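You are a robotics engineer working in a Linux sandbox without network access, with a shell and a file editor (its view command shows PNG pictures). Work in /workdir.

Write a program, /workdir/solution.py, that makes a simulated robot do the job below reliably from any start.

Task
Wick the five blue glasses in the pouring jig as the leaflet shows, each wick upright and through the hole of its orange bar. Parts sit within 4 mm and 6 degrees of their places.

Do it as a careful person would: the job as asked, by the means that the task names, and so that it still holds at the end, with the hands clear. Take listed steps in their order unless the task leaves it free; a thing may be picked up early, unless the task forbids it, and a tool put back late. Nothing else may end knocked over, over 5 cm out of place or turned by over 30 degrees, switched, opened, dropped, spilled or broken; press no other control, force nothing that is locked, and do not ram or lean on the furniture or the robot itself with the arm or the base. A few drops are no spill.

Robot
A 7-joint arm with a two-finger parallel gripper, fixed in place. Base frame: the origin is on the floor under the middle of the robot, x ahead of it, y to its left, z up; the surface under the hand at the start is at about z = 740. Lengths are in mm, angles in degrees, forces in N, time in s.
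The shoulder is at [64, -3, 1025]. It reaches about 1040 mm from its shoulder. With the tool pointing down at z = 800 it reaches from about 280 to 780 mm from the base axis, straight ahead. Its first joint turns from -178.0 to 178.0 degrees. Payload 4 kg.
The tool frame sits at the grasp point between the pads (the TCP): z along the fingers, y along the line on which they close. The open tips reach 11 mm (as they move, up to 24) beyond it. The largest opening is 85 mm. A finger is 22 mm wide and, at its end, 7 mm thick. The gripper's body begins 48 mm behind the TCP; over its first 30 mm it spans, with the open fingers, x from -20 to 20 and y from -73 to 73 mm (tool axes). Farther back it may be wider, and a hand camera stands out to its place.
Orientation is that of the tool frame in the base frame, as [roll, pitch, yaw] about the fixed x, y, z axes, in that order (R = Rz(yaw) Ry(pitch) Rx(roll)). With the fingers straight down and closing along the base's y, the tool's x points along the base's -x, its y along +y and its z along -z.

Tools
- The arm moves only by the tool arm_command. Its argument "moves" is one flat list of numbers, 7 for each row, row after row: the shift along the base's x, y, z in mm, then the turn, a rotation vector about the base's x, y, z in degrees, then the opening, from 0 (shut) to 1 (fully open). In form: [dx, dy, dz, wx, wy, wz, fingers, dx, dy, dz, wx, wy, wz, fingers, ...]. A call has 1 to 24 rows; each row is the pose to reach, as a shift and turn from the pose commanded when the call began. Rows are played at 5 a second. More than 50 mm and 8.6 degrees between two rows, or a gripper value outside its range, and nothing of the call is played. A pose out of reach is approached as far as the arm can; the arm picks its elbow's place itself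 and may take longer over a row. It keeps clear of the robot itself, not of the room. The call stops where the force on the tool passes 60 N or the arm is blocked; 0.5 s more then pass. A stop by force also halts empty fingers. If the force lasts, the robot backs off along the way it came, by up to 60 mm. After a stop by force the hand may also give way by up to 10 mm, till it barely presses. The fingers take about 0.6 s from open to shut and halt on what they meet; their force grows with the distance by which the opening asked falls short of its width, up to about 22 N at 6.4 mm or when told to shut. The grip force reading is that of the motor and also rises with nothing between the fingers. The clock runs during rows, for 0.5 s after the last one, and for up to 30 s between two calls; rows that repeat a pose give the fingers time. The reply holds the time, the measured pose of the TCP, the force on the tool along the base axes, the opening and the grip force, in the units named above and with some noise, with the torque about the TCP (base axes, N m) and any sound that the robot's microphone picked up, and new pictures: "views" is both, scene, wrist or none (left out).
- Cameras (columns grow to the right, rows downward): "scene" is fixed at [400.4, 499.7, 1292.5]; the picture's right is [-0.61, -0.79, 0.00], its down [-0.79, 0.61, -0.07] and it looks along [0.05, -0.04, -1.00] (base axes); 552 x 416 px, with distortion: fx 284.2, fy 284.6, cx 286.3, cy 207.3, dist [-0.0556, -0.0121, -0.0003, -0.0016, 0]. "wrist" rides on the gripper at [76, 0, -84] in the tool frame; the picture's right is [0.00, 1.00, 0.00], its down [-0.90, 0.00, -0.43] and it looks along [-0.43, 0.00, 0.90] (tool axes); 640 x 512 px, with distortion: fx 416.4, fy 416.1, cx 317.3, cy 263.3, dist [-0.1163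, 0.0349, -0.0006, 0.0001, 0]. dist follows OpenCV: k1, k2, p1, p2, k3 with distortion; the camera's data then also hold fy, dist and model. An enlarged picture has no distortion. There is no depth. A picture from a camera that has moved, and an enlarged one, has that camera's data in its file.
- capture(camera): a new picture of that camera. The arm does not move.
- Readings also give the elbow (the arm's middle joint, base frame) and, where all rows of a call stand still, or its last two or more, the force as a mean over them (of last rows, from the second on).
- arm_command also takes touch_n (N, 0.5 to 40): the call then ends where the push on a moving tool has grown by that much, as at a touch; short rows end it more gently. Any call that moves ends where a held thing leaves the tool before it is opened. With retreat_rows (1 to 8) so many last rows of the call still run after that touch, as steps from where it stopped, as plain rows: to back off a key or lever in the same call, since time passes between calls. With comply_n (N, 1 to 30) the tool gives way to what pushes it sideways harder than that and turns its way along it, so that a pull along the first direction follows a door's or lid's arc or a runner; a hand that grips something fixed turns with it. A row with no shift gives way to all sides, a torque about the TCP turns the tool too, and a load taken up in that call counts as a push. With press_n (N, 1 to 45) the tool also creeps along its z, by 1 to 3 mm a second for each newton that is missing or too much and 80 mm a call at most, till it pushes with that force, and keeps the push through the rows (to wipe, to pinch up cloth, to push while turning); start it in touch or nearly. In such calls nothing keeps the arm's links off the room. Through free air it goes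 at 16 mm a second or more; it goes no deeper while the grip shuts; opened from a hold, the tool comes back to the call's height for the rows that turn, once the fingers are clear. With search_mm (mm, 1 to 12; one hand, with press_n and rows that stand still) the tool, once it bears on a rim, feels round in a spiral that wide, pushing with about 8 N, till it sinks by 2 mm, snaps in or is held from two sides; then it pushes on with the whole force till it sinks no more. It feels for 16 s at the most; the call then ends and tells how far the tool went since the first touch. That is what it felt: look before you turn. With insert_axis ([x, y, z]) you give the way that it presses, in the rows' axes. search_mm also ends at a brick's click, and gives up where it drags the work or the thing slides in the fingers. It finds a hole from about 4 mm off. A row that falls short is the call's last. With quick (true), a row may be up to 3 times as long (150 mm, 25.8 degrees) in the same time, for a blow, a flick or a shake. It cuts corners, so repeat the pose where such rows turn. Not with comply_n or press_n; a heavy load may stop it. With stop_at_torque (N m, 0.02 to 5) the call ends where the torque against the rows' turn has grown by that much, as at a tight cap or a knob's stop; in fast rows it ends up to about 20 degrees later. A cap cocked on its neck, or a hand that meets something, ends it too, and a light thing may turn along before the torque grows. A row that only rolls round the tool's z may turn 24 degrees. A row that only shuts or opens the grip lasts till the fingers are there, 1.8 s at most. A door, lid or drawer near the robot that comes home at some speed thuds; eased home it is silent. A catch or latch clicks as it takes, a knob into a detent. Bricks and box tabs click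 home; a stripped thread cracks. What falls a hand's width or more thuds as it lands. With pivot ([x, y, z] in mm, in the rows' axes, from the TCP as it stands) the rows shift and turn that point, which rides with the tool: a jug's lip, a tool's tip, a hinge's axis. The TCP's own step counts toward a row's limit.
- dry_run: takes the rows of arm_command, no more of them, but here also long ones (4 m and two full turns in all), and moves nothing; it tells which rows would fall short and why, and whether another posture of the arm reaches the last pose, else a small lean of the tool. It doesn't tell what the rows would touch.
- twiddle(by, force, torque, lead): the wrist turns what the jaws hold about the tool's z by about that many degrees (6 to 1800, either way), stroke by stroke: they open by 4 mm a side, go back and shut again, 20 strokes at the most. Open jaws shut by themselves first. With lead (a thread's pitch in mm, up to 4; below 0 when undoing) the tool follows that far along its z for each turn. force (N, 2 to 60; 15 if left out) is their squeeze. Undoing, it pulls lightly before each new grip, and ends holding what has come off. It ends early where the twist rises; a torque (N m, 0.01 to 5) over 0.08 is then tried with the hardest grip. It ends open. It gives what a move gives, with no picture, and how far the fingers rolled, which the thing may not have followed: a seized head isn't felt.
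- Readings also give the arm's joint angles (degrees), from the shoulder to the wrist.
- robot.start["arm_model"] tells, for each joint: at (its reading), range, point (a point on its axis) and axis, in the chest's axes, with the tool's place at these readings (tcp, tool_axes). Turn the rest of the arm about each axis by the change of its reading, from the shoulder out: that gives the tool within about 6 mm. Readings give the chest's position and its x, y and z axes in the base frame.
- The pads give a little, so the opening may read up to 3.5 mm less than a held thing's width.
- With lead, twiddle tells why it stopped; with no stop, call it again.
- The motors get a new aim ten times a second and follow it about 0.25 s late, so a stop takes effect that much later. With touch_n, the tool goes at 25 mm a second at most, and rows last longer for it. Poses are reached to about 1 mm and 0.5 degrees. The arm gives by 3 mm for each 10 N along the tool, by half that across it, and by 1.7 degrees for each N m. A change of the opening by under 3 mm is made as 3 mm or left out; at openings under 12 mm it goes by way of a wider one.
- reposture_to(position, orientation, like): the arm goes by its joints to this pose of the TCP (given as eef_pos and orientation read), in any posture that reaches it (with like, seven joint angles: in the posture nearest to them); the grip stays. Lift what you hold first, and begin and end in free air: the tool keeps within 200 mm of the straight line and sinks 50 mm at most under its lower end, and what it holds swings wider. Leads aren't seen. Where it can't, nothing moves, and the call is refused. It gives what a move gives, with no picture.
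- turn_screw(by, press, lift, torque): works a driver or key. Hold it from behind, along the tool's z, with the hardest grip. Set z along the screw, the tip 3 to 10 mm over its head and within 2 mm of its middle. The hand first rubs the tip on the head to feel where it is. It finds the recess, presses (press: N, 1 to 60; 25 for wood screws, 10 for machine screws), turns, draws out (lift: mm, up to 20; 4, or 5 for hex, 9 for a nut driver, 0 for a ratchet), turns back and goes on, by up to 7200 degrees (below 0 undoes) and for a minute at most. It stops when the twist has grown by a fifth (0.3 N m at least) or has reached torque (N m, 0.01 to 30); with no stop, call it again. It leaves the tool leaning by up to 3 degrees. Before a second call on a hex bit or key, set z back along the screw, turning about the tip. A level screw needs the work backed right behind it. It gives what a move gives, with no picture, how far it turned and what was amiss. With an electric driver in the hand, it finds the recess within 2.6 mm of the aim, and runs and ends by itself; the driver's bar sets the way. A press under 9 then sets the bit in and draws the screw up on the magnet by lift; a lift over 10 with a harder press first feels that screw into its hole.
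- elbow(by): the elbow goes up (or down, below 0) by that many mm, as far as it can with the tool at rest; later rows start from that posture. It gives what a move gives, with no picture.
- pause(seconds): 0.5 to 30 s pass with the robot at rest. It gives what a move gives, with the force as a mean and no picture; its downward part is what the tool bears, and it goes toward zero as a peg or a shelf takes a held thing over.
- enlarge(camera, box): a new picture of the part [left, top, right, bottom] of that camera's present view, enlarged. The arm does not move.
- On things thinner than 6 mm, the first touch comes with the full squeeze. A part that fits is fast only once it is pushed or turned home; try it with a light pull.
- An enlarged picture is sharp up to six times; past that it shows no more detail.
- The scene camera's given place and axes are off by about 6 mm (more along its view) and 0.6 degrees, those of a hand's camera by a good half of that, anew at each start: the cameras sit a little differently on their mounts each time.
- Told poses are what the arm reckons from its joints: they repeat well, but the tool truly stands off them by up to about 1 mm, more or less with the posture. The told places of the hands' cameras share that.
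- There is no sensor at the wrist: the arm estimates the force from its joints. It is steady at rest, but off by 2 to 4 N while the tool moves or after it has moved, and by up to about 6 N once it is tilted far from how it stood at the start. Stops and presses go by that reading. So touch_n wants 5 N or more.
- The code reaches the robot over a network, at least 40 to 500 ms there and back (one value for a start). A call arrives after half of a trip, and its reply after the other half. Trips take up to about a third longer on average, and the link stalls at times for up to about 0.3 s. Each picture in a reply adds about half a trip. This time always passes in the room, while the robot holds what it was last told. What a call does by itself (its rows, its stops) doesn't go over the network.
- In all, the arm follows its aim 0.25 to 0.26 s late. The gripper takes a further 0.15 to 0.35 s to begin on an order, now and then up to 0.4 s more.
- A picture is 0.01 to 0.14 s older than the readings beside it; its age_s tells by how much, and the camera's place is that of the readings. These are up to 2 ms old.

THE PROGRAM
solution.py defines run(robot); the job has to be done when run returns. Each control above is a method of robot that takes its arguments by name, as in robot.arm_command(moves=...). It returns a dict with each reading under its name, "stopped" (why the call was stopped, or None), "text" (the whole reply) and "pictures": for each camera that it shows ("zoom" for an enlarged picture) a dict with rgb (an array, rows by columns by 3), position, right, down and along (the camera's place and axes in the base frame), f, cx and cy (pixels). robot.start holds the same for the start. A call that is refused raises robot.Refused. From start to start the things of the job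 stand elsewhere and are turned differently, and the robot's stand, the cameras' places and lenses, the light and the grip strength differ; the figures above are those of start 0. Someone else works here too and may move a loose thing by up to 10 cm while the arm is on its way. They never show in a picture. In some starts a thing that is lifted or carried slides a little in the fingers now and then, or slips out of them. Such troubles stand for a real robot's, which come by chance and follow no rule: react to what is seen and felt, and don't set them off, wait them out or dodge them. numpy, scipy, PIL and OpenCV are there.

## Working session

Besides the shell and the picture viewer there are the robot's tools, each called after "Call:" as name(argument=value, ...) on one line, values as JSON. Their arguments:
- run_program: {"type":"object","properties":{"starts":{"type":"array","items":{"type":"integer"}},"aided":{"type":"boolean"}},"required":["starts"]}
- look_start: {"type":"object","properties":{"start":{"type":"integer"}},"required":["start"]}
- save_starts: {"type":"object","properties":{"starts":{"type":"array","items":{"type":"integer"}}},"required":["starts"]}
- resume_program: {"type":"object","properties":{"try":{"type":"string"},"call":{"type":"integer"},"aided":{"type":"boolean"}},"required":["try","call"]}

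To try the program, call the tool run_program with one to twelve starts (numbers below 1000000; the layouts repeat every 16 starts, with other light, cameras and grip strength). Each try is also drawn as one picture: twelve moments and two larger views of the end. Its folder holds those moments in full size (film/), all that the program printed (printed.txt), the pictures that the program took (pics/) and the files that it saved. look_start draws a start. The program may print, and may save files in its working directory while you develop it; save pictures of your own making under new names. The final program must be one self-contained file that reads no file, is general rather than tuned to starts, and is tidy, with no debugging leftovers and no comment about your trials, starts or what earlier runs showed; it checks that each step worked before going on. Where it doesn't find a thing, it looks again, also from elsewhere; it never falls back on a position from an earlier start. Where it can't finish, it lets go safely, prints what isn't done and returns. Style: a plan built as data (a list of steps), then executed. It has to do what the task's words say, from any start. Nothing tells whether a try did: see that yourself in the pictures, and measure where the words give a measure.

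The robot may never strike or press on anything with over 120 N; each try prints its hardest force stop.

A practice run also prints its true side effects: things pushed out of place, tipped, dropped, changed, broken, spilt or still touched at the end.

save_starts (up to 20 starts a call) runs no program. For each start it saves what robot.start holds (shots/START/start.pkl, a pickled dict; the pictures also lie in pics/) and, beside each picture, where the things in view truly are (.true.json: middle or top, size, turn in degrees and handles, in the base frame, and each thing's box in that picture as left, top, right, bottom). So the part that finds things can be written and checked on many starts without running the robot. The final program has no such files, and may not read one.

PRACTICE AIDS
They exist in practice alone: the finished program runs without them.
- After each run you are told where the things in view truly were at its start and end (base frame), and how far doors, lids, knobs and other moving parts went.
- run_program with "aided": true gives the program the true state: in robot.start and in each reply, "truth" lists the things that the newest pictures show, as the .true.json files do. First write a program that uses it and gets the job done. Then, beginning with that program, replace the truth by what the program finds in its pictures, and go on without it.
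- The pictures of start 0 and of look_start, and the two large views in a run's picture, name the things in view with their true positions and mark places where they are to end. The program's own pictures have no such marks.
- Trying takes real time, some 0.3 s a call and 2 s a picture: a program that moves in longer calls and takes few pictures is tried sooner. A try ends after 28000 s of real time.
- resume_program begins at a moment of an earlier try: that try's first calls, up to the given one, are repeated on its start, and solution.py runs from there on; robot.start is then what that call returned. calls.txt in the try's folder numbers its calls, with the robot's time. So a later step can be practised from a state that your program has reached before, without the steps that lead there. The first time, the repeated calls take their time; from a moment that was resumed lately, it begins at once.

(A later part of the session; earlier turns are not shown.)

```bash
cd /workdir && cat src/70_bench.py
```

```text
# ---------------------------------------------------------------- planning

HOVER = 70.0
BACK_ROOM = 245.0  # The hand stays this near behind the jig, for the table stands at a wall.
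LEANS = (0, 10, -10, 20, -20, 30, -30, 40, -40, 50)


@dataclass(eq=False)
class Grasp:
    """A part's pose in the tool frame, its width between the pads and the opening that clears it.

    `lands` is the roll at which the part is to be set down, 0 for upright.
    """
    held: Pose
    width: float
    opening: float
    penalty: float = 0.0
    fits_jig: bool = True
    lands: float = 0.0

    def tool(self, pose):
        return pose @ self.held.inverse()

    def matches(self, width):
        """Whether the fingers stand as they would with the part between them."""
        return abs(width - self.width) < min(4.5, 0.6 * self.width)


def bar_grasps(lean):
    """By its ends, as it must go into the jig, or by its sides; off its middle where room is short."""
    sine, cosine = np.sin(np.radians(lean)), np.cos(np.radians(lean))
    for heads, width, offsets in (((90, 270), BAR_SIZE[0], (0, 4, -4, 8, -8)),
                                  ((0, 180), BAR_SIZE[1], (0, 10, -10, 20, -20))):
        tip = tip_reach(width)
        for head, offset in itertools.product(heads, offsets):
            tcp = (2.5 + tip * cosine + 11 * abs(sine)) * UP + (offset - (tip - 8) * sine) * level(head)
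            yield Grasp(Pose.hand(tcp, head, lean).inverse(), width, min(width + 10, OPEN),
                        3 * abs(offset) / max(offsets), fits_jig=width == BAR_SIZE[0])


def glass_grasps(lean):
    for head in range(0, 360, 15):
        yield Grasp(Pose.hand((GLASS_HEIGHT - 8) * UP, head, lean).inverse(), 2 * GLASS_RADIUS - 1.5, 66.0,
                    1.0 * (lean > 10))


def wick_grasps(lean):
    """Near its top. Leaning forward, the shut fingers hide the wick's foot from the camera."""
    for head in range(0, 360, 15):
        yield Grasp(Pose.hand((WICK_LENGTH - 14) * UP, head, lean).inverse(), 2 * ROD_RADIUS, 22.0, 4.0 * (lean > 10))


def rolling_grasps(part):
    """Across a toppled part, leaning so that the hand can roll it to another of its rests."""
    kind, roll = part.kind, part.pose.roll
    heights, width, opening = {GLASS: ([30], 46, 66), WICK: ([18, 30, 42, 54], 2 * ROD_RADIUS, 16),
                               BAR: ([BAR_SIZE[2] / 2], BAR_SIZE[0], OPEN)}[kind]
    corners = box_corners(hand_boxes(opening))
    for height, lands, slant, head in itertools.product(heights, kind.rests, range(-54, 55, 3), (90, 270)):
        slants = np.radians([slant, slant + wrap(lands - roll)])
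        if abs(slants[1]) > np.radians(55):
            continue
        # The tool stands back far enough for its fingertips to clear the table, before and after.
        rooms = [resting(kind, rest).outer(height * UP)[2] - 1.7 for rest in (roll, lands)]
        back = max(0, *(tip_reach(width) + (11 * np.abs(np.sin(slants)) - rooms) / np.cos(slants)))
        tool = (Pose(height * UP, turn("x", slant - roll)) @ Pose.hand([0, 0, 0], head)).nudged([0, 0, -back, 0, 0, 0])
        if (resting(kind, lands) @ tool).outer(corners)[:, 2].min() > 1.5:
            penalty = 4 * np.sum(slants ** 2) + 60 / min(rooms) + 15 * (abs(lands) > part.pose.tilt - TOPPLED)
            yield Grasp(tool.inverse(), width, opening, penalty, fits_jig=False, lands=lands)


def crosswise_grasps(part):
    """The other way across a toppled part, good only for laying it down where there is more room."""
    frame = Pose.flat(at_height(part.middle, TABLE_Z + part.lift), part.pose.yaw)
    _, width, height = np.ptp(frame.inner(part.cloud), axis=0)
    for lean, head in itertools.product(LEANS if width < OPEN - 10 else (), (0, 180)):
        sine, cosine, tip = np.sin(np.radians(lean)), np.cos(np.radians(lean)), tip_reach(width)
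        tcp = max(0.6 * height, 2.5 + tip * cosine + 11 * abs(sine)) * UP - (tip - 8) * sine * level(head)
        yield Grasp((frame @ Pose.hand(tcp, head, lean)).inverse() @ part.pose, width, width + 10,
                    30 + abs(lean) / 12, fits_jig=False, lands=nearest_rest(part))


def grasps(part):
    """The ways to hold a part."""
    if part.toppled:
        yield from itertools.chain(rolling_grasps(part), crosswise_grasps(part))
        return
    for lean in LEANS:
        for grasp in {GLASS: glass_grasps, WICK: wick_grasps, BAR: bar_grasps}[part.kind](lean):
            grasp.penalty += abs(lean) / 12 + 0.5 * (lean < 0) + 40 * abs(grasp.tool(part.pose).R[2, 1])
            yield grasp


def alike(kind, pose):
    """The poses, turned about the vertical, that look the same as this one."""
    if pose.tilt > TOPPLED:
        return [pose]
    return [pose @ Pose.flat([0, 0, 0], yaw) for yaw in np.arange(0, 360, kind.symmetry or 15)]


def fixture_cloud(size):
    """A block with the tabs by which it is screwed down."""
    return np.r_[block_cloud(size, 6.0), block_cloud([size[0] + 46, 22, 6], 8.0)]


def leaflet_cloud():
    across, up = np.meshgrid(np.linspace(-0.5, 0.5, 43) * LEAFLET_WIDTH, np.linspace(0, LEAFLET_LENGTH, 31))
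    base = block_cloud([LEAFLET_WIDTH, LEAFLET_DEPTH, 4], 12.0) + [0, LEAFLET_DEPTH / 2, 0]
    return np.r_[leaflet_face(across, up).reshape(-1, 3), base]


def nearest_alike(kind, pose, to):
    return min(alike(kind, pose), key=lambda twin: abs(wrap((to.inverse() @ twin).yaw)))


class Bench:
    """What is known to stand on the table, and where that leaves room for the hand."""

    def __init__(self, jig, leaflet):
        self.jig, self.leaflet, self.rack = jig, leaflet, None
        self.loose, self.seated = [], {}
        self.span = np.array([-0.5, 0.5]) * JIG_SIZE[0]

    def place_of(self, kind, seat):
        """Where a part belongs."""
        return self.jig @ Pose.flat([(seat - (COUNT - 1) / 2) * SEAT_PITCH, 0, kind.seated_z], kind.seated_yaw)

    def pockets(self):
        """Where the wicks stand in their rack."""
        return [self.rack.outer([(k - (COUNT - 1) / 2) * RACK_PITCH, 0, RACK_FLOOR]) for k in range(COUNT)]

    def parts(self, kind):
        return [part for part in self.loose + list(self.seated.values()) if part.kind is kind]

    def loose_ones(self, kind):
        return [part for part in self.loose if part.kind is kind]

    def over_jig(self, points):
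        return np.any(np.all(np.abs(self.jig.inner(points)[..., :2]) < JIG_SIZE[:2] / 2 + 5, -1))

    def forget(self, part):
        self.loose = [other for other in self.loose if other is not part]
        self.seated = {key: other for key, other in self.seated.items() if other is not part}

    def settle(self, part, seat):
        self.forget(part)
        self.seated[part.kind, seat] = part

    def add(self, part):
        self.loose.append(part)
        along = self.jig.inner(part.pose.p)[0]
        self.span = np.array([min(self.span[0], along - 55), max(self.span[1], along + 55)])

    def cloud(self, without=None, only_fixed=False):
        clouds = [self.jig.outer(fixture_cloud(JIG_SIZE)), self.leaflet.outer(leaflet_cloud())]
        if self.rack is not None:
            clouds.append(self.rack.outer(fixture_cloud(RACK_SIZE)))
        parts = [] if only_fixed else self.loose + list(self.seated.values())
        return np.concatenate(clouds + [part.cloud for part in parts if part is not without])

    def strain(self, tool, opening, cloud):
        """How awkward it is to come down to a tool pose; infinite if it cannot be done."""
        def gap_at(rises, drift=0.0):
            shifts = (rise * UP + drift * (rise - HOVER) * self.jig.R[:, 0] for rise in rises)
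            return min(gap_to_boxes(tool.shifted(shift).inner(near), boxes, 25.0) for shift in shifts)

        room = min(ease(tool), ease(tool.shifted(HOVER * UP)))
        boxes = hand_boxes(opening)
        along, back, height = self.jig.inner(tool.outer(box_corners(boxes))).T
        if room < 3 or height.min() < 1.5 or back.max() > BACK_ROOM - 3:
            return np.inf
        near = cloud[np.hypot(*(cloud - tool.p)[:, :2].T) < 260]
        gap = gap_at(np.linspace(0, HOVER, 6))
        if gap < 3 or all(gap_at((100, 135, 170), drift) < 8 for drift in (0, -0.5, 0.5)):
            return np.inf
        # Nothing is known about what stands beyond the outermost parts, so the hand keeps near them.
        beyond = max(self.span[0] - along.min(), along.max() - self.span[1], back.max() - BACK_ROOM + 40, 0)
        return 25 / room + 30 / gap + beyond / 10

    def best_placing(self, kind, grasp, place, cloud, known=None):
        """The cost and the part's pose for the easiest way to put a held part down at a place."""
        known, options = {} if known is None else known, []
        for pose in alike(kind, place):
            tool = grasp.tool(pose)
            key = (*np.rint(tool.p), *np.rint(tool.R[:, 0] * 100), *np.rint(tool.R[:, 2] * 100))
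            if key not in known:
                known[key] = self.strain(tool, grasp.opening, cloud)
            options.append((known[key], pose))
        return min(options, key=lambda option: option[0])

    def best_grasp(self, parts, place, hand):
        """The easiest part to fetch and how; one that cannot go straight to its place comes last."""
        best, known, everything = (np.inf, None, None), {}, self.cloud()
        for part in parts:
            cloud, far = self.cloud(without=part), apart(part.pose.p, SHOULDER) / 100
            for grasp in grasps(part):
                tool = grasp.tool(part.pose)
                cost = far + grasp.penalty + abs(unwound_angles(tool)[0] - unwound_angles(hand)[0]) / 150
                if cost < best[0]:
                    cost += self.strain(tool, grasp.opening, cloud)
                if cost < best[0]:
                    around = (cloud, None) if apart(part.pose.p, place.p) < 100 else (everything, known)
                    cost += min(self.best_placing(part.kind, grasp, place, *around)[0], 12) if grasp.fits_jig else 12
                    if cost < best[0]:
                        best = (cost, part, grasp)
        return best[1], best[2]

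    def within_reach(self, part, onward=False):
        """Whether a part can be fetched even when the jig is full; if asked, by a hold that takes it onward."""
        full = [Part(kind, self.place_of(kind, seat)).cloud for kind in KINDS for seat in range(COUNT)]
        cloud = np.concatenate([self.cloud(only_fixed=True)] + full)
        return any(np.isfinite(self.strain(grasp.tool(part.pose), grasp.opening, cloud)) for grasp in grasps(part)
                   if not onward or grasp.fits_jig or abs(grasp.lands) < part.pose.tilt - TOPPLED)

    def free_spot(self, kind, grasp, near):
        """A roomy place on the table, in front of the jig, where a held part can be taken anew."""
        cloud, rest, options = self.cloud(), resting(kind, grasp.lands), []
        radius = np.abs(rest.outer(kind.cloud)[:, :2]).max()
        for along, back in itertools.product(range(-330, 331, 30), (-80, -105, -130, -155)):
            spot = self.jig.outer([along, back, 0])
            room = np.hypot(*(cloud - spot)[:, :2].T).min() - radius
            if room > 3 and self.span[0] < along < self.span[1]:
                options.append((200 / min(room, 45) + apart(spot, near) / 150, spot))
        for _, spot in sorted(options, key=lambda option: option[0]):
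            yaws = np.arange(0, 360 if grasp.lands else max(kind.symmetry, 1), 22.5)
            ways = [self.best_placing(kind, grasp, Pose.flat(spot + 3 * UP, yaw) @ rest, cloud) for yaw in yaws]
            for cost, pose in sorted(ways, key=lambda way: way[0]):
                if cost < 12 and self.within_reach(Part(kind, pose.shifted(-3 * UP)), onward=True):
                    return pose
        return None

    def gap(self, tool, opening, cloud, load=None):
        """The room round the hand and its load, which is a part in the tool frame."""
        boxes, near = hand_boxes(opening), cloud[np.hypot(*(cloud - tool.p)[:, :2].T) < 320]
        gaps = [gap_to_boxes(tool.inner(near), boxes, 25.0),
                BACK_ROOM - self.jig.inner(tool.outer(box_corners(boxes)))[:, 1].max()]
        if load is not None:
            bounds = np.stack([load.kind.cloud.min(0), load.kind.cloud.max(0)], 1)[None]
            gaps.append(gap_to_boxes((tool @ load.pose).inner(near), bounds, 25.0))
        return min(gaps)

    def route(self, start, goal, opening, load=None):
        """The corners of a low path on which the hand and its load stay clear, or None."""
        def clear(pose):
            margin = min(room, *(least + 0.3 * apart(pose.p, end.p) for least, end in ends))
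            return ease(pose) > -3 and self.gap(pose, opening, cloud, load) > margin

        cloud = self.cloud()
        ends = [(min(self.gap(end, opening, cloud, load) - 2, 8), end) for end in (start, goal)]
        for room in (20, 7):
            way = cheapest_way([start, goal] + list(self.stopovers(start, goal)), clear)
            if way is not None:
                break
        return way

    def stopovers(self, start, goal):
        """Corners for a path: above and beside its ends, and in the lanes in front of the jig."""
        first, last = unwound_angles(start), unwound_angles(goal)
        heights = min(start.p[2], goal.p[2]) + np.array([0, 20, 40, 60, 80, 105, 135, 170, 230])
        for end, aside in itertools.product((start, goal), (0, -50, 50)):
            foot = end.p + aside * self.jig.R[:, 0]
            yield from (Pose(at_height(foot, z), end.R) for z in heights if z > end.p[2] + (-3 if aside else 3))
        for share, lane, z in itertools.product((0, 0.5, 1), (-45, -85, -135), heights[::2]):
            along, back, _ = self.jig.inner(start.p + share * (goal.p - start.p))
            point = at_height(self.jig.outer([along, min(back, lane), 0]), z)
            for turned, leaning in itertools.product((0, 0.5, 1), (1, 0)):
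                yield Pose.hand(point, *((first + turned * (last - first)) * [1, leaning, leaning]))


def cheapest_way(stops, clear):
    """A short and low way from the first stop to the second by way of others, with every pose clear."""
    points, angles = np.array([stop.p for stop in stops]), np.array([unwound_angles(stop) for stop in stops])
    height = (points[:, 2] - points[:2, 2].min()) / 150
    costs = (np.linalg.norm(points - points[:, None], axis=2) * (1 + height + height[:, None])
             + np.linalg.norm(angles - angles[:, None], axis=2) + 40)
    checked = set()

    def passable(one, other):
        if (other, other) not in checked and not clear(stops[other]):
            costs[:, other] = np.inf
            return False
        checked.add((other, other))
        if (one, other) not in checked:
            poses = between(stops[one], stops[other], 12.0, 6.0)
            if not all(map(clear, poses[3::6] + poses)):
                costs[one, other] = np.inf
                return False
        checked.add((one, other))
        return True

    while clear(stops[1]):
        totals, previous = dijkstra(costs, indices=0, return_predecessors=True)
        if not np.isfinite(totals[1]):
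            return None
        way = [1]
        while way[0] != 0:
            way.insert(0, previous[way[0]])
        if all(map(passable, way, way[1:])):
            return [stops[k] for k in way[1:]]
    return None
```

```bash
cd /workdir && cat src/80_job.py src/90_run.py
```

```text
# ---------------------------------------------------------------- the job

SAFE_Z = TABLE_Z + 322
SURVEY = ((-280, -40), (0, -40), (300, -40), (-380, -120), (380, -120), (-170, -130), (170, -130),
          (-330, 90), (330, 90))
HUNT = ((-130, -40), (-60, -150), (60, -150), (130, -40))
CLOSE_LOOKS = ((180, 0), (145, 45), (90, 20), (35, 45), (0, 0))
SHIFT_ALLOWED, TURN_ALLOWED = 2.5, 3.0


class Job:
    """The things that the plan's steps ask of the robot. A step that is already done does nothing."""

    def __init__(self, robot):
        self.arm = Arm(robot)
        self.bench = None
        self.part = self.grasp = None
        self.checked = set()

    # -------- moving

    def travel(self, goal):
        load = self.part and Part(self.part.kind, self.grasp.held)
        way = self.bench.route(self.arm.aim, goal, self.arm.opening, load)
        if way is None:
            raise Trouble("found no clear path")
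        self.arm.go(*way, step=30.0 if load else 42.0)
        self.arm.lift_elbow()

    def tour(self, poses):
        """The views from those of the poses to which a clear path leads, with the fingers open."""
        arm, bench = self.arm, self.bench
        arm.opening = OPEN
        for pose in poses:
            way = bench.gap(pose, OPEN, bench.cloud()) > 12 and bench.route(arm.aim, pose, OPEN)
            if way:
                arm.go(*way, step=42.0)
                arm.lift_elbow()
                yield arm.look()

    def close_up(self, part, slack, view=None):
        points = np.concatenate([part.cloud + slack * way for way in circle(4)[0]])
        return self.arm.look_at(view or self.arm.look(), points)

    @staticmethod
    def overlook(jig, along, back):
        return camera_aimed(jig.outer([along, back, 0]), 430, jig.yaw + 90, 25)

    # -------- finding the jig

    def find_jig(self):
        """Find the jig and the leaflet, and measure on the jig how the hand's camera is mounted."""
        if self.bench is not None:
            return
        arm = self.arm
        jig, views = self.sweep_for_jig()
        for along in (300, -280):
            arm.go(self.overlook(jig, along, -40))
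            views.append(arm.look())
        jig = self.calibrate(views, jig)
        self.bench = Bench(jig, seek_leaflet(views, jig)[0])
        self.take_stock(views)
        for along, head in ((-130, 180), (130, 0)):
            self.travel(camera_aimed(jig.outer([along, -10, JIG_SIZE[2]]), 235, jig.yaw + head, 0))
            views.append(arm.look())
        self.bench.jig = self.calibrate(views, jig)
        note("mount", arm.mount.error.round(4).tolist(), self.bench.jig)
        self.take_stock(views)

    def sweep_for_jig(self):
        """Look round from high up until the jig shows, and once more from straight in front of it."""
        def glance(pose):
            arm.go(pose)
            arm.mount = Mount()
            view = arm.look()
            return (*seek_jig(view), view)

        arm = self.arm
        arm.go(Pose(at_height(arm.aim.p, max(SAFE_Z, arm.aim.p[2])), arm.aim.R))
        first = bearing(arm.aim.p)
        for head in sorted(np.arange(-90, 91, 22.5), key=lambda head: abs(head - 0.6 * first)):
            jig, score, view = glance(camera_aimed(at_height(630 * level(head), TABLE_Z), 430, head, 25))
            for _ in range(2):
                if score > 0.45 and ease(self.overlook(jig, 0, -40)) > 0:
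                    aimed_at = jig.p
                    jig, score, view = glance(self.overlook(jig, 0, -40))
                    if score > 0.72 and apart(jig.p, aimed_at) < 80:
                        return jig, [view]
        raise Trouble("cannot find the jig")

    @staticmethod
    def calibrate(views, jig):
        jig, share = fit_edges(views, jig_outline, jig, [10, 10, 0.01, 0.01, 0.01, 3], [12, 6, 3, 1.5, 1],
                               mount_spread=[3, 3, 6, 0.35, 0.35, 0.35, 0.006])
        if share < 0.6:
            raise Trouble("the jig's outline does not fit the pictures")
        return Pose.flat(at_height(jig.p, TABLE_Z), jig.yaw)

    # -------- finding the parts

    def take_stock(self, views):
        """List anew the loose parts that these views show standing on the table or in the rack."""
        bench = self.bench
        leaflet, score = seek_leaflet(views, bench.jig)
        if score > 0.5:
            bench.leaflet = leaflet
        if bench.rack is None:
            rack, score = max((seek_rack(view) for view in views), key=lambda found: found[1])
            if score > 0.62:
                bench.rack = rack
        if bench.rack is not None:
            bench.rack, _ = fit_edges(views, rack_outline, bench.rack, STANDING, [5, 2.5, 1.5])
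        bench.loose = [part for part in bench.loose if part.astray]
        for kind in KINDS:
            found = [sighting for view in views for sighting in self.sightings(kind, view)]
            for pose, share in sorted(found, key=lambda sighting: -sighting[1]):
                if (share > 0.55 and self.missing(kind) > 0
                        and all(apart(pose.p, other.pose.p) > 0.85 * kind.size[1] for other in bench.parts(kind))):
                    bench.add(Part(kind, pose))

    def sightings(self, kind, view):
        bench = self.bench
        if kind is WICK:
            spots = [] if bench.rack is None else bench.pockets()
            return [locate(kind, view, spot, 4) for spot in spots if view.shows(spot, 12)]
        found = [locate(kind, view, at_height(spot, TABLE_Z), 28) for spot in patches(kind, view)
                 if not behind_leaflet(view, bench.leaflet, spot)]
        return [(pose, share) for pose, share in found if not bench.over_jig(pose.p) and on_table(view, pose.p)]

    def missing(self, kind):
        return COUNT - len(self.bench.parts(kind)) - (self.part is not None and self.part.kind is kind)

    def survey(self):
        """Look over the table from more and more places, until all the parts are accounted for."""
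        views = []
        for view in self.tour(self.overlook(self.bench.jig, *place) for place in SURVEY):
            views.append(view)
            if len(views) >= 3:
                self.take_stock(views)
                if not any(map(self.missing, KINDS)):
                    return
        for kind, along in itertools.product(KINDS, (0, -300, 300)):
            if self.missing(kind):
                self.hunt(kind, along)

    def hunt(self, kind, along):
        """Search about this place along the jig for a part that has fallen, however it lies."""
        bench = self.bench
        places = [(np.clip(along + aside, -380, 380), back) for aside, back in HUNT]
        views = list(self.tour(self.overlook(bench.jig, *place) for place in places))
        known = [part.cloud for part in bench.parts(kind)] + [bench.leaflet.outer(leaflet_cloud())]
        clouds = list(blobs(kind, views, bench.jig @ Pose.flat([along, -10, 0], 0), known))
        if kind is WICK:
            empty = [seat for seat in range(COUNT) if (WICK, seat) not in bench.seated]
            clouds += [Part(WICK, bench.place_of(WICK, seat)).cloud for seat in empty]
        part, share = locate_fallen(kind, views, clouds)
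        note("HUNT", kind.name, along, len(views), part and part.pose, share)
        if share > 0.3:
            self.examine(part)

    def examine(self, part):
        """Measure from close by how a fallen part lies, and list it if it is there; returns whether it is."""
        poses = [camera_aimed(part.middle, 300, self.bench.jig.yaw + head, lean) for head, lean in CLOSE_LOOKS]
        views = [self.close_up(part, 25, view) for view in self.tour(poses)]
        part, share = locate_fallen(part.kind, views, [part.cloud]) if len(views) > 1 else (None, 0.0)
        note("EXAMINE", part and part.kind.name, len(views), part and part.pose, share)
        if share > 0.45:
            self.bench.add(part)
        return share > 0.45

    def find_parts(self):
        if any(map(self.missing, KINDS)):
            self.survey()

    def sight(self, part):
        """Where an upright part truly stands, from a close look."""
        pose, share = locate(part.kind, self.close_up(part, 16), part.pose.p, 12)
        note("sight", part.kind.name, pose, share)
        if share < 0.6:
            self.bench.forget(part)
            if share > 0.25:
                self.examine(part)
            raise Trouble(f"the {part.kind.name} is not as it was seen")
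        return nearest_alike(part.kind, pose, part.pose)

    # -------- handling

    def take(self, parts, place):
        """Close the fingers on the handiest of these parts."""
        arm, bench = self.arm, self.bench
        for _ in range(3):
            part, grasp = bench.best_grasp(parts, place, arm.aim)
            if part is None:
                raise Trouble("no part for this step is within reach")
            arm.opening = grasp.opening
            self.travel(grasp.tool(part.pose).shifted(HOVER * UP))
            before, part.pose = part.pose, self.sight(part) if part.upright else part.pose
            if apart(part.pose.p, before.p) < 6 and abs(wrap(part.pose.yaw - before.yaw)) < 8:
                break
        bench.forget(part)
        tool = grasp.tool(part.pose)
        arm.go(tool.shifted(HOVER * UP), settle=0)
        if arm.lower(tool, 5.0) > 2:
            raise Trouble(f"the fingers met something on the way to a {part.kind.name}")
        arm.grip(0 if part.kind is WICK else grasp.width - 10)
        note("grip", part.kind.name, arm.pose, arm.width)
        if not grasp.matches(arm.width):
            arm.grip(grasp.opening)
            raise Trouble(f"the fingers did not close on the {part.kind.name}")
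        self.part, self.grasp = part, grasp

    def fetch(self, parts, place):
        """Lift one of these parts; one that all but slides from the fingers is set down again at once."""
        self.take(parts, place)
        self.arm.rise(HOVER)
        if self.check_hold() > 15 or not self.grasp.matches(self.arm.width):
            name = self.part.kind.name
            self.set_down_here()
            raise Trouble(f"the {name} slid in the fingers")

    def check_hold(self):
        """Make sure that the part is in the hand, and measure how it sits there; returns how far it has slid."""
        arm, kind, before = self.arm, self.part.kind, self.grasp.held
        if not arm.gripping:
            raise Trouble(f"the {kind.name} is not in the hand")
        if not self.part.toppled:
            held, share = locate_held(kind, self.close_up(Part(kind, arm.pose @ before), 14), arm.pose, before)
            note("held", kind.name, before.inverse() @ held, share, arm.pose @ held, arm.width)
            if share > 0.8 + 0.1 * ramp(held.angle_to(before), 1, 6):
                self.grasp.held = held
        return np.linalg.norm(self.grasp.held.p - before.p)

    def set_down_here(self):
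        """Lower the held part until it meets whatever is below, let go and draw back."""
        arm, start = self.arm, self.arm.aim
        arm.lower(start.shifted(-(Part(self.part.kind, start @ self.grasp.held).lift + 3) * UP), 2.5)
        arm.grip(self.grasp.opening)
        self.part = self.grasp = None
        arm.go(start, step=15.0)

    def put(self, place):
        """Carry the held part to a place and set it down there; returns the part."""
        arm, bench, grasp = self.arm, self.bench, self.grasp
        cost, place = bench.best_placing(self.part.kind, grasp, place, bench.cloud())
        if not np.isfinite(cost):
            raise Trouble(f"there is no room to put the {self.part.kind.name} down")
        self.travel(grasp.tool(place).shifted(HOVER * UP))
        self.check_hold()
        arm.go(grasp.tool(place).shifted(HOVER * UP), settle=1)
        if arm.lower(grasp.tool(place).shifted(8 * UP), 5.0) > 2:
            raise Trouble(f"the {self.part.kind.name} met something above its place")
        return self.set_down(place)

    def set_down(self, place):
        """Lower the held part the last bit until it bears, let go and draw back; returns the part."""
        arm, part, grasp = self.arm, self.part, self.grasp
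        high = arm.lower(grasp.tool(place).shifted(-9 * UP), 1.5, near=11.5) - 9
        note("put", part.kind.name, arm.pose @ grasp.held, high)
        if high > 4:
            raise Trouble(f"the {part.kind.name} met something above its place")
        arm.grip(grasp.opening)
        part.pose, self.part, self.grasp = place, None, None
        self.bench.add(part)
        arm.rise(HOVER)
        return part

    def park(self):
        """Set the held part on the table, so that it can be taken in another way."""
        bench, rolled = self.bench, self.part.toppled
        spot = bench.free_spot(self.part.kind, self.grasp, self.arm.aim.p)
        if spot is None:
            raise Trouble(f"there is no room to park the {self.part.kind.name}")
        part = self.put(spot)
        part.pose = part.pose.shifted(-part.lift * UP)
        part.astray |= part.kind is WICK
        if rolled:
            bench.forget(part)
            if not self.examine(part):
                raise Trouble(f"the {part.kind.name} did not stay where it was put")

    def move_aside(self, part):
        if self.bench.best_grasp([part], part.pose, self.arm.aim)[0] is not None:
            self.fetch([part], part.pose)
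            self.park()

    def clear_jig(self):
        """Take off the jig whatever has fallen onto it."""
        for part in list(self.bench.loose):
            if part.astray and self.bench.over_jig(part.cloud):
                self.move_aside(part)

    def make_room(self):
        """Move any bar that the glasses and wicks would later shut in."""
        for part in self.bench.loose_ones(BAR):
            if not self.bench.seated and not self.bench.within_reach(part):
                self.move_aside(part)

    def seat(self, kind, seat):
        """Bring a part to its place at one of the jig's seats, and see that it sits right."""
        bench, place = self.bench, self.bench.place_of(kind, seat)
        if (kind, seat) not in bench.seated:
            for _ in range(6):
                self.fetch(bench.loose_ones(kind), place)
                if self.can_place(place):
                    break
                self.park()
            else:
                raise Trouble(f"found no hold by which the {kind.name} goes to its place")
            bench.settle(self.put(place), seat)
        for _ in range(3):
            if (kind, seat) in self.checked or self.inspect(kind, seat):
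                self.checked.add((kind, seat))
                return
            self.adjust(kind, seat)
        raise Trouble(f"the {kind.name} does not stay in the middle of its place")

    def can_place(self, place):
        cost, _ = self.bench.best_placing(self.part.kind, self.grasp, place, self.bench.cloud())
        return self.grasp.fits_jig and np.isfinite(cost)

    def look_over(self, seat):
        """See that a finished seat is still as it should be."""
        self.checked.discard((BAR, seat))
        self.seat(BAR, seat)

    def inspect(self, kind, seat):
        """Measure a seated part; returns whether it is close enough to its place."""
        bench, place, part = self.bench, self.bench.place_of(kind, seat), self.bench.seated[kind, seat]
        heads = sorted((bench.jig.yaw, bench.jig.yaw + 180), key=lambda head: abs(wrap(head - self.arm.aim.hand_angles()[0])))
        for head in heads:
            self.travel(camera_aimed(bench.place_of(WICK, seat).p, 270, head, 12))
            view = self.close_up(Part(GLASS, bench.place_of(GLASS, seat)), 25)
            pose, share = locate(kind, view, place.p, 10)
            rod = fit_edges([view], rod_outline, bench.place_of(WICK, seat), [2, 2, 0.01, 1.5, 1.5, 0.01], [3, 1.2])
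            note("inspect", kind.name, place.inverse() @ pose, share, place.inverse() @ rod[0], rod[1])
            if share > 0.8 and (kind is GLASS or rod[1] > 0.6):
                part.pose = nearest_alike(kind, pose, place)
                turned = abs(wrap(part.pose.yaw - place.yaw)) if kind.symmetry else 0.0
                return apart(pose.p, place.p) < SHIFT_ALLOWED and turned < TURN_ALLOWED
        bench.forget(part)
        raise Trouble(f"the {kind.name} does not sit in its place")

    def adjust(self, kind, seat):
        """Ease a seated part over to the middle of its place."""
        place, part = self.bench.place_of(kind, seat), self.bench.seated[kind, seat]
        note("ADJUST", kind.name, seat)
        self.take([part], place)
        place = nearest_alike(kind, place, part.pose)
        self.arm.go(self.arm.aim.shifted(4 * UP), self.grasp.tool(place).shifted(4 * UP))
        self.bench.settle(self.set_down(place), seat)

    # -------- mishaps and the end

    def recover(self):
        """Get the hand up into free air and empty after a mishap, and find out how things stand."""
        arm, bench, lost = self.arm, self.bench, None
        arm.grip(arm.opening, rows=3)
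        if self.part is not None and not arm.gripping:
            lost, self.part = Part(self.part.kind, arm.pose @ self.grasp.held), None
        if arm.aim.p[2] < TABLE_Z + 160:
            arm.rise(HOVER)
        arm.lift_elbow()
        if bench is None:
            return
        if lost is not None:
            self.trace(lost)
        elif self.part is not None:
            self.check_hold()
            self.park()
        self.survey()
        topmost = {seat: (kind, seat) for kind in KINDS for seat in range(COUNT) if (kind, seat) in bench.seated}
        self.checked = (self.checked & set(bench.seated)) - set(topmost.values())

    def trace(self, lost):
        """Find a part that has slipped from the fingers. Right over its place it will have dropped into it."""
        bench = self.bench
        for seat in range(COUNT):
            place = bench.place_of(lost.kind, seat)
            if (lost.kind, seat) not in bench.seated and apart(lost.pose.p, place.p) < 5:
                bench.settle(Part(lost.kind, place), seat)
                return
        self.hunt(lost.kind, bench.jig.inner(lost.pose.p)[0])

    def let_go(self):
        """Put down what the hand holds: on a free spot, or failing that right where it is."""
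        if self.part is not None:
            try:
                self.park()
            except Trouble:
                self.set_down_here()

    def withdraw(self):
        """End with the hand well above the work."""
        if self.bench is not None:
            self.travel(self.overlook(self.bench.jig, 0, -100))


# ---------------------------------------------------------------- the plan

@dataclass(frozen=True)
class Step:
    title: str
    action: Callable
    arguments: tuple = ()
    tries: int = 5


PLAN = [
    Step("find the jig", Job.find_jig, tries=2),
    Step("find the parts", Job.find_parts),
    Step("clear the jig", Job.clear_jig),
    Step("make room round the jig", Job.make_room),
    *[Step(f"{kind.name} at seat {seat + 1}", Job.seat, (kind, seat))
      for kind in KINDS for seat in reversed(range(COUNT))],
    *[Step(f"look over seat {seat + 1}", Job.look_over, (seat,)) for seat in range(COUNT)],
    Step("take the hand away", Job.withdraw),
]


def work_through(job, mishaps):
    """Do the plan's steps in order, from the top again after a mishap; returns the steps left undone."""
    failures, step = Counter(), PLAN[0]
    while True:
        try:
            if failures:
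                job.recover()
            for step in PLAN:
                step.action(job, *step.arguments)
            return []
        except mishaps as mishap:
            print(f"{step.title}: {mishap}")
            failures[step] += 1
            if failures[step] >= step.tries:
                return [later for later in PLAN[PLAN.index(step):] if later.arguments not in job.checked]


def run(robot):
    job, mishaps = Job(robot), (Trouble, robot.Refused)
    undone = work_through(job, mishaps)
    if not undone:
        print("Done.")
        return
    for action in (job.let_go, job.withdraw):
        try:
            action()
        except mishaps as mishap:
            print(f"while giving up: {mishap}")
    print("Not done:", "; ".join(step.title for step in undone))
```

```bash
cd /workdir && cat devtail.py exp7.py rep.py t25.py t39.py ed.py
```

```text
# ---- development log (not part of the final program)
import time as _time, json as _json, traceback as _tb
_S = {"t": 0, "n": 0, "truth": [], "f": None}
def _fmt(a):
    if isinstance(a, Pose):
        return "[%.1f %.1f %.1f|%.1f %.1f %.1f]" % (*a.p, *Rotation.from_matrix(a.R).as_euler("xyz", degrees=True))
    return "%.2f" % a if isinstance(a, (float, np.floating)) else str(a)
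def note(*a):
    if _S["f"]:
        _S["f"].write("#%d t%.0f " % (_S["n"], _S["t"]) + " ".join(map(_fmt, a)) + "\n"); _S["f"].flush()
class _Spy:
    def __init__(s, r): s.r = r; s.start = r.start; s.Refused = r.Refused; s.log = open("truth.log", "w")
    def __getattr__(s, name):
        def call(**k):
            r = getattr(s.r, name)(**k); _S["n"] += 1; _S["t"] = r.get("t", _S["t"])
            if r.get("stopped") and "as much as was asked" not in r["stopped"]: note("STOP", r["stopped"])
            extra = {q: r[q] for q in r if "sound" in q or "heard" in q}
            if extra: note("SOUND", extra)
            s.log.write(_json.dumps([_S["n"], name, _S["t"], r.get("eef_pos"), r.get("orientation"), r.get("width"), r.get("wrist_force"), r.get("joint angles"), r.get("stopped"), r.get("truth") if name in ("capture", "enlarge") else None]) + "\n"); s.log.flush()
            return r
        return call
_run, _print = run, print
def print(*a): note("PRINT", *a); _print(*a)
def run(robot):
    _S["f"] = open("notes.txt", "w"); t = _time.time()
    try: _run(_Spy(robot))
    except Exception: note(_tb.format_exc()); raise
    finally: note("real time", _time.time() - t, "cpu", _time.process_time())

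# ---- experiment: let go of parts in mid-carry, to try the recovery
_X = {"job": None, "todo": {}, "g": None, "count": Counter()}
_init, _play, _fetch = Job.__init__, Arm.play, Job.fetch
def _init2(self, robot):
    _init(self, robot); _X["job"] = self
    g = _X["g"] = np.random.default_rng(int(abs(robot.start["eef_pos"][0] * 1000)))
    _X["todo"] = {(k, int(g.integers(0, 5))): g.choice(["carry", "carry", "carry", "carry", "lift", "lower"]) for k in KINDS}
    _X["arm"] = None
def _fetch2(self, parts, place):
    k = parts[0].kind if parts else None
    _X["arm"] = _X["todo"].pop((k, sum(q is k for q, _ in self.bench.seated)), None)
    _fetch(self, parts, place)
def _play2(self, poses, **opt):
    job = _X["job"]; mode = _X.get("arm")
    if job.part is None or mode is None or len(poses) < 4: return _play(self, poses, **opt)
    d = poses[-1].p - self.aim.p
    here = "carry" if np.hypot(*d[:2]) > 20 else "lift" if d[2] > 30 else "lower" if d[2] < -30 else None
    if here != mode: return _play(self, poses, **opt)
    _X["arm"] = None
    k = int(_X["g"].integers(1, len(poses) - 3))
    if k > 12: _play(self, poses[:k - 8], **opt); poses = poses[k - 8:]; k = 8
    poses = poses[:k + 4]; rows = []
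    for i, q in enumerate(poses):
        rows += [*(q.p - self.aim.p), *Rotation.from_matrix(q.R @ self.aim.R.T).as_rotvec(degrees=True), (self.opening if i < k else job.grasp.opening) / OPEN]
    self.reading = self.robot.arm_command(moves=[float(v) for v in rows]); self.aim = self.pose
    note("INJECT", job.part.kind.name, mode, job.bench.jig.inner((self.pose @ job.grasp.held).p).round().tolist())
    job.grasp.width = -50.0; self.opening = job.grasp.opening
    return "the held thing left the tool (injected)"
Job.__init__, Arm.play, Job.fetch = _init2, _play2, _fetch2
"""compact report of a run: odd events only"""
import sys,glob,json,re,numpy as np
def wrap(a,p): return (a+p/2)%p-p/2
for d in sorted(sum([glob.glob(f'/workdir/runs/{a}*') for a in sys.argv[1:]],[]),key=lambda d:(d.split('_')[0],int(d.split('start')[1].split('_')[0]))):
    print('==',d.split('/')[-1])
    try: log={r[0]:r for r in map(json.loads,open(d+'/truth.log'))}
    except Exception: log={}
    for l in open(d+'/notes.txt'):
        w=l.split(); 
        if len(w)<3 or not l.startswith('#'): print('   ',l.rstrip()[:160]); continue
        n=int(w[0][1:]); P=[np.array(list(map(float,re.split('[ |]',m)))) for m in re.findall(r'\[([-\d. |]+)\]',l)]
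        rest=re.sub(r'\[[^]]*\]','',l).split()[4:]
        if w[2]=='held':
            sh=float(rest[0]); e=P[0]; odd=sh<0.8 or abs(e[3:5]).max()>2.2 or (w[3]!='wick' and abs(e[5])>2.5) or abs(e[:3]).max()>2.6
            T=[t for t in (log.get(n,[0]*10)[9] or []) if w[3] in t['name']]; tr=''
            if T and len(P)>1:
                from scipy.spatial.transform import Rotation as R
                h={'glass':30,'wick':50,'bar':7.5}[w[3]]; M=R.from_euler('xyz',P[1][3:],degrees=True).as_matrix(); c=P[1][:3]+h*M[:,2]
                t=min(T,key=lambda t:np.linalg.norm(t['centre']-c)); err=c-t['centre']; tilt=np.degrees(np.arccos(M[2,2]))
                dy=wrap(P[1][5]-t['yaw']-90*(w[3]=='bar'),{'glass':45,'wick':1e-3,'bar':180}[w[3]])
                tr=' err %s tilt %.1f/%s dyaw %.1f'%(err.round(1),tilt,t['tilt'],dy); odd|=sh>0.8 and (abs(err[:2]).max()>2 or abs(tilt-t['tilt'])>2 or abs(dy)>2.2)
            if odd: print('  ',w[0],'held',w[3],e,sh,tr)
        elif w[2]=='sight':
            if float(rest[0])<0.8: print('  ',l.rstrip())
        elif w[2]=='put':
            if abs(float(rest[0]))>2: print('  ',l.rstrip())
        elif w[2]=='inspect':
            e=P[0]
            if float(rest[0])<0.85 or np.hypot(*e[:2])>2.5 or (w[3]!='wick' and abs(wrap(e[5],45))>2.5) or (w[3]!='glass' and float(rest[1])<0.8): print('  ',l.rstrip())
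        elif w[2] not in('grip','mount'): print('  ',l.rstrip()[:200])
from plansim import *
B=true_benches()
def sim(b,verbose=False):
    hand=Job.overlook(b.jig,0,-40); ev=[]
    def fetch(parts,place):
        nonlocal hand
        part,g=b.best_grasp(parts,place,hand)
        if part is None: raise Trouble('unreachable '+str([b.jig.inner(p.pose.p).round().tolist() for p in parts]))
        t=g.tool(part.pose).shifted(HOVER*UP); b.route(hand,t,g.opening); hand=t; b.forget(part); return part,g
    def put(part,g,place):
        nonlocal hand
        c,pl=b.best_placing(part.kind,g,place,b.cloud()); t=g.tool(pl).shifted(HOVER*UP); b.route(hand,t,g.opening,Part(part.kind,g.held)); hand=t; part.pose=pl; b.add(part)
    def park(part,g):
        sp=b.free_spot(part.kind,g,hand.p)
        if sp is None: raise Trouble('no spot')
        put(part,g,sp); part.pose=Pose(at_height(part.pose.p,740),part.pose.R); ev.append('park%s'%b.jig.inner(part.pose.p)[:2].round())
    try:
        for part in b.loose_ones(BAR):
            if not b.within_reach(part) and b.best_grasp([part],part.pose,hand)[0]: ev.append('early%s'%b.jig.inner(part.pose.p)[:2].round()); park(*fetch([part],part.pose))
        for kind in KINDS:
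            for seat in reversed(range(5)):
                place=b.place_of(kind,seat)
                for _ in range(3):
                    part,g=fetch(b.loose_ones(kind),place)
                    if g.fits_jig and np.isfinite(b.best_placing(kind,g,place,b.cloud())[0]): break
                    park(part,g)
                else: raise Trouble('no hold')
                put(part,g,place); b.settle(part,seat)
                head=min((b.jig.yaw,b.jig.yaw+180),key=lambda h:abs(wrap(h-hand.hand_angles()[0])))
                t=camera_aimed(b.place_of(WICK,seat).p,270,head,12); b.route(hand,t,g.opening); hand=t
    except Trouble as e:
        ev.append('FAIL %s'%e); tb=e.__traceback__
        while tb.tb_next: tb=tb.tb_next
        L=tb.tb_frame.f_locals
        if 'goal' in L: ev.append([(b.jig.inner(q.p).round().tolist(),unwound_angles(q).round().tolist(),round(ease(q)),round(L['gap'](q))) for q in (L['start'],L['goal'])]+[L['opening'],L['load'] and L['load'].kind.name])
    return ev
if __name__=='__main__':
    for s in map(int,sys.argv[1:]):
        t0=time.time(); print(s,sim(bench_of(*B[s])),round(time.time()-t0),flush=True)
from exams import *
import sys
A=[];S=[];I=[]
for d in sorted(glob.glob('runs/016_*')+glob.glob('runs/014_*'))[int(sys.argv[1])::2]:
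    r=Run(os.path.basename(d)); L=open(d+'/notes.txt').read().splitlines(); jig=pose_of([l for l in L if ' mount ' in l][0])
    for l in L:
        w=l.split()
        if len(w)>4 and w[3]=='wick' and w[2] in('held','sight','inspect'):
            n=int(w[0][1:]); v=r.view(n); pose=pose_of(l)
            if w[2]=='held':
                tool=r.tool(n); held,share=locate_held(WICK,v,tool,tool.inverse()@pose); c=Part(WICK,tool@held).middle; t=r.truth(n,'long wick',c); e=c-t['centre']; A.append((share,*abs(e)))
                if share<0.8 or abs(e).max()>2: print(d[-3:],l[:20],'%.2f'%share,e.round(1),tool.hand_angles().round())
            elif w[2]=='sight': S.append(locate(WICK,v,pose.p,12)[1])
            else:
                seat=np.clip(round(jig.inner(v.on_plane(v.size/2,790))[0]/75),-2,2); place=jig@Pose.flat([75*seat,0,13.2],0)
                I.append((any('long wick' in t['name'] and apart(t['centre'],place.p)<3 for t in r.log[n][9]),locate(WICK,v,place.p,10)[1]))
print('held',np.percentile(A,[0,10,50,100],axis=0),'sight',np.percentile(S,[0,10,50]),'inspect',np.percentile([s for h,s in I if h],[0,10,50]),[round(s,2) for h,s in I if not h])
def edit(p,*pairs):
    s=open(p).read()
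    for a,b in pairs:
        assert s.count(a)==1,(p,a,s.count(a))
        s=s.replace(a,b)
    open(p,'w').write(s)
def cut(p,a,b):
    s=open(p).read(); i=s.index(a); return s[i:s.index(b,i) if b else None]
```

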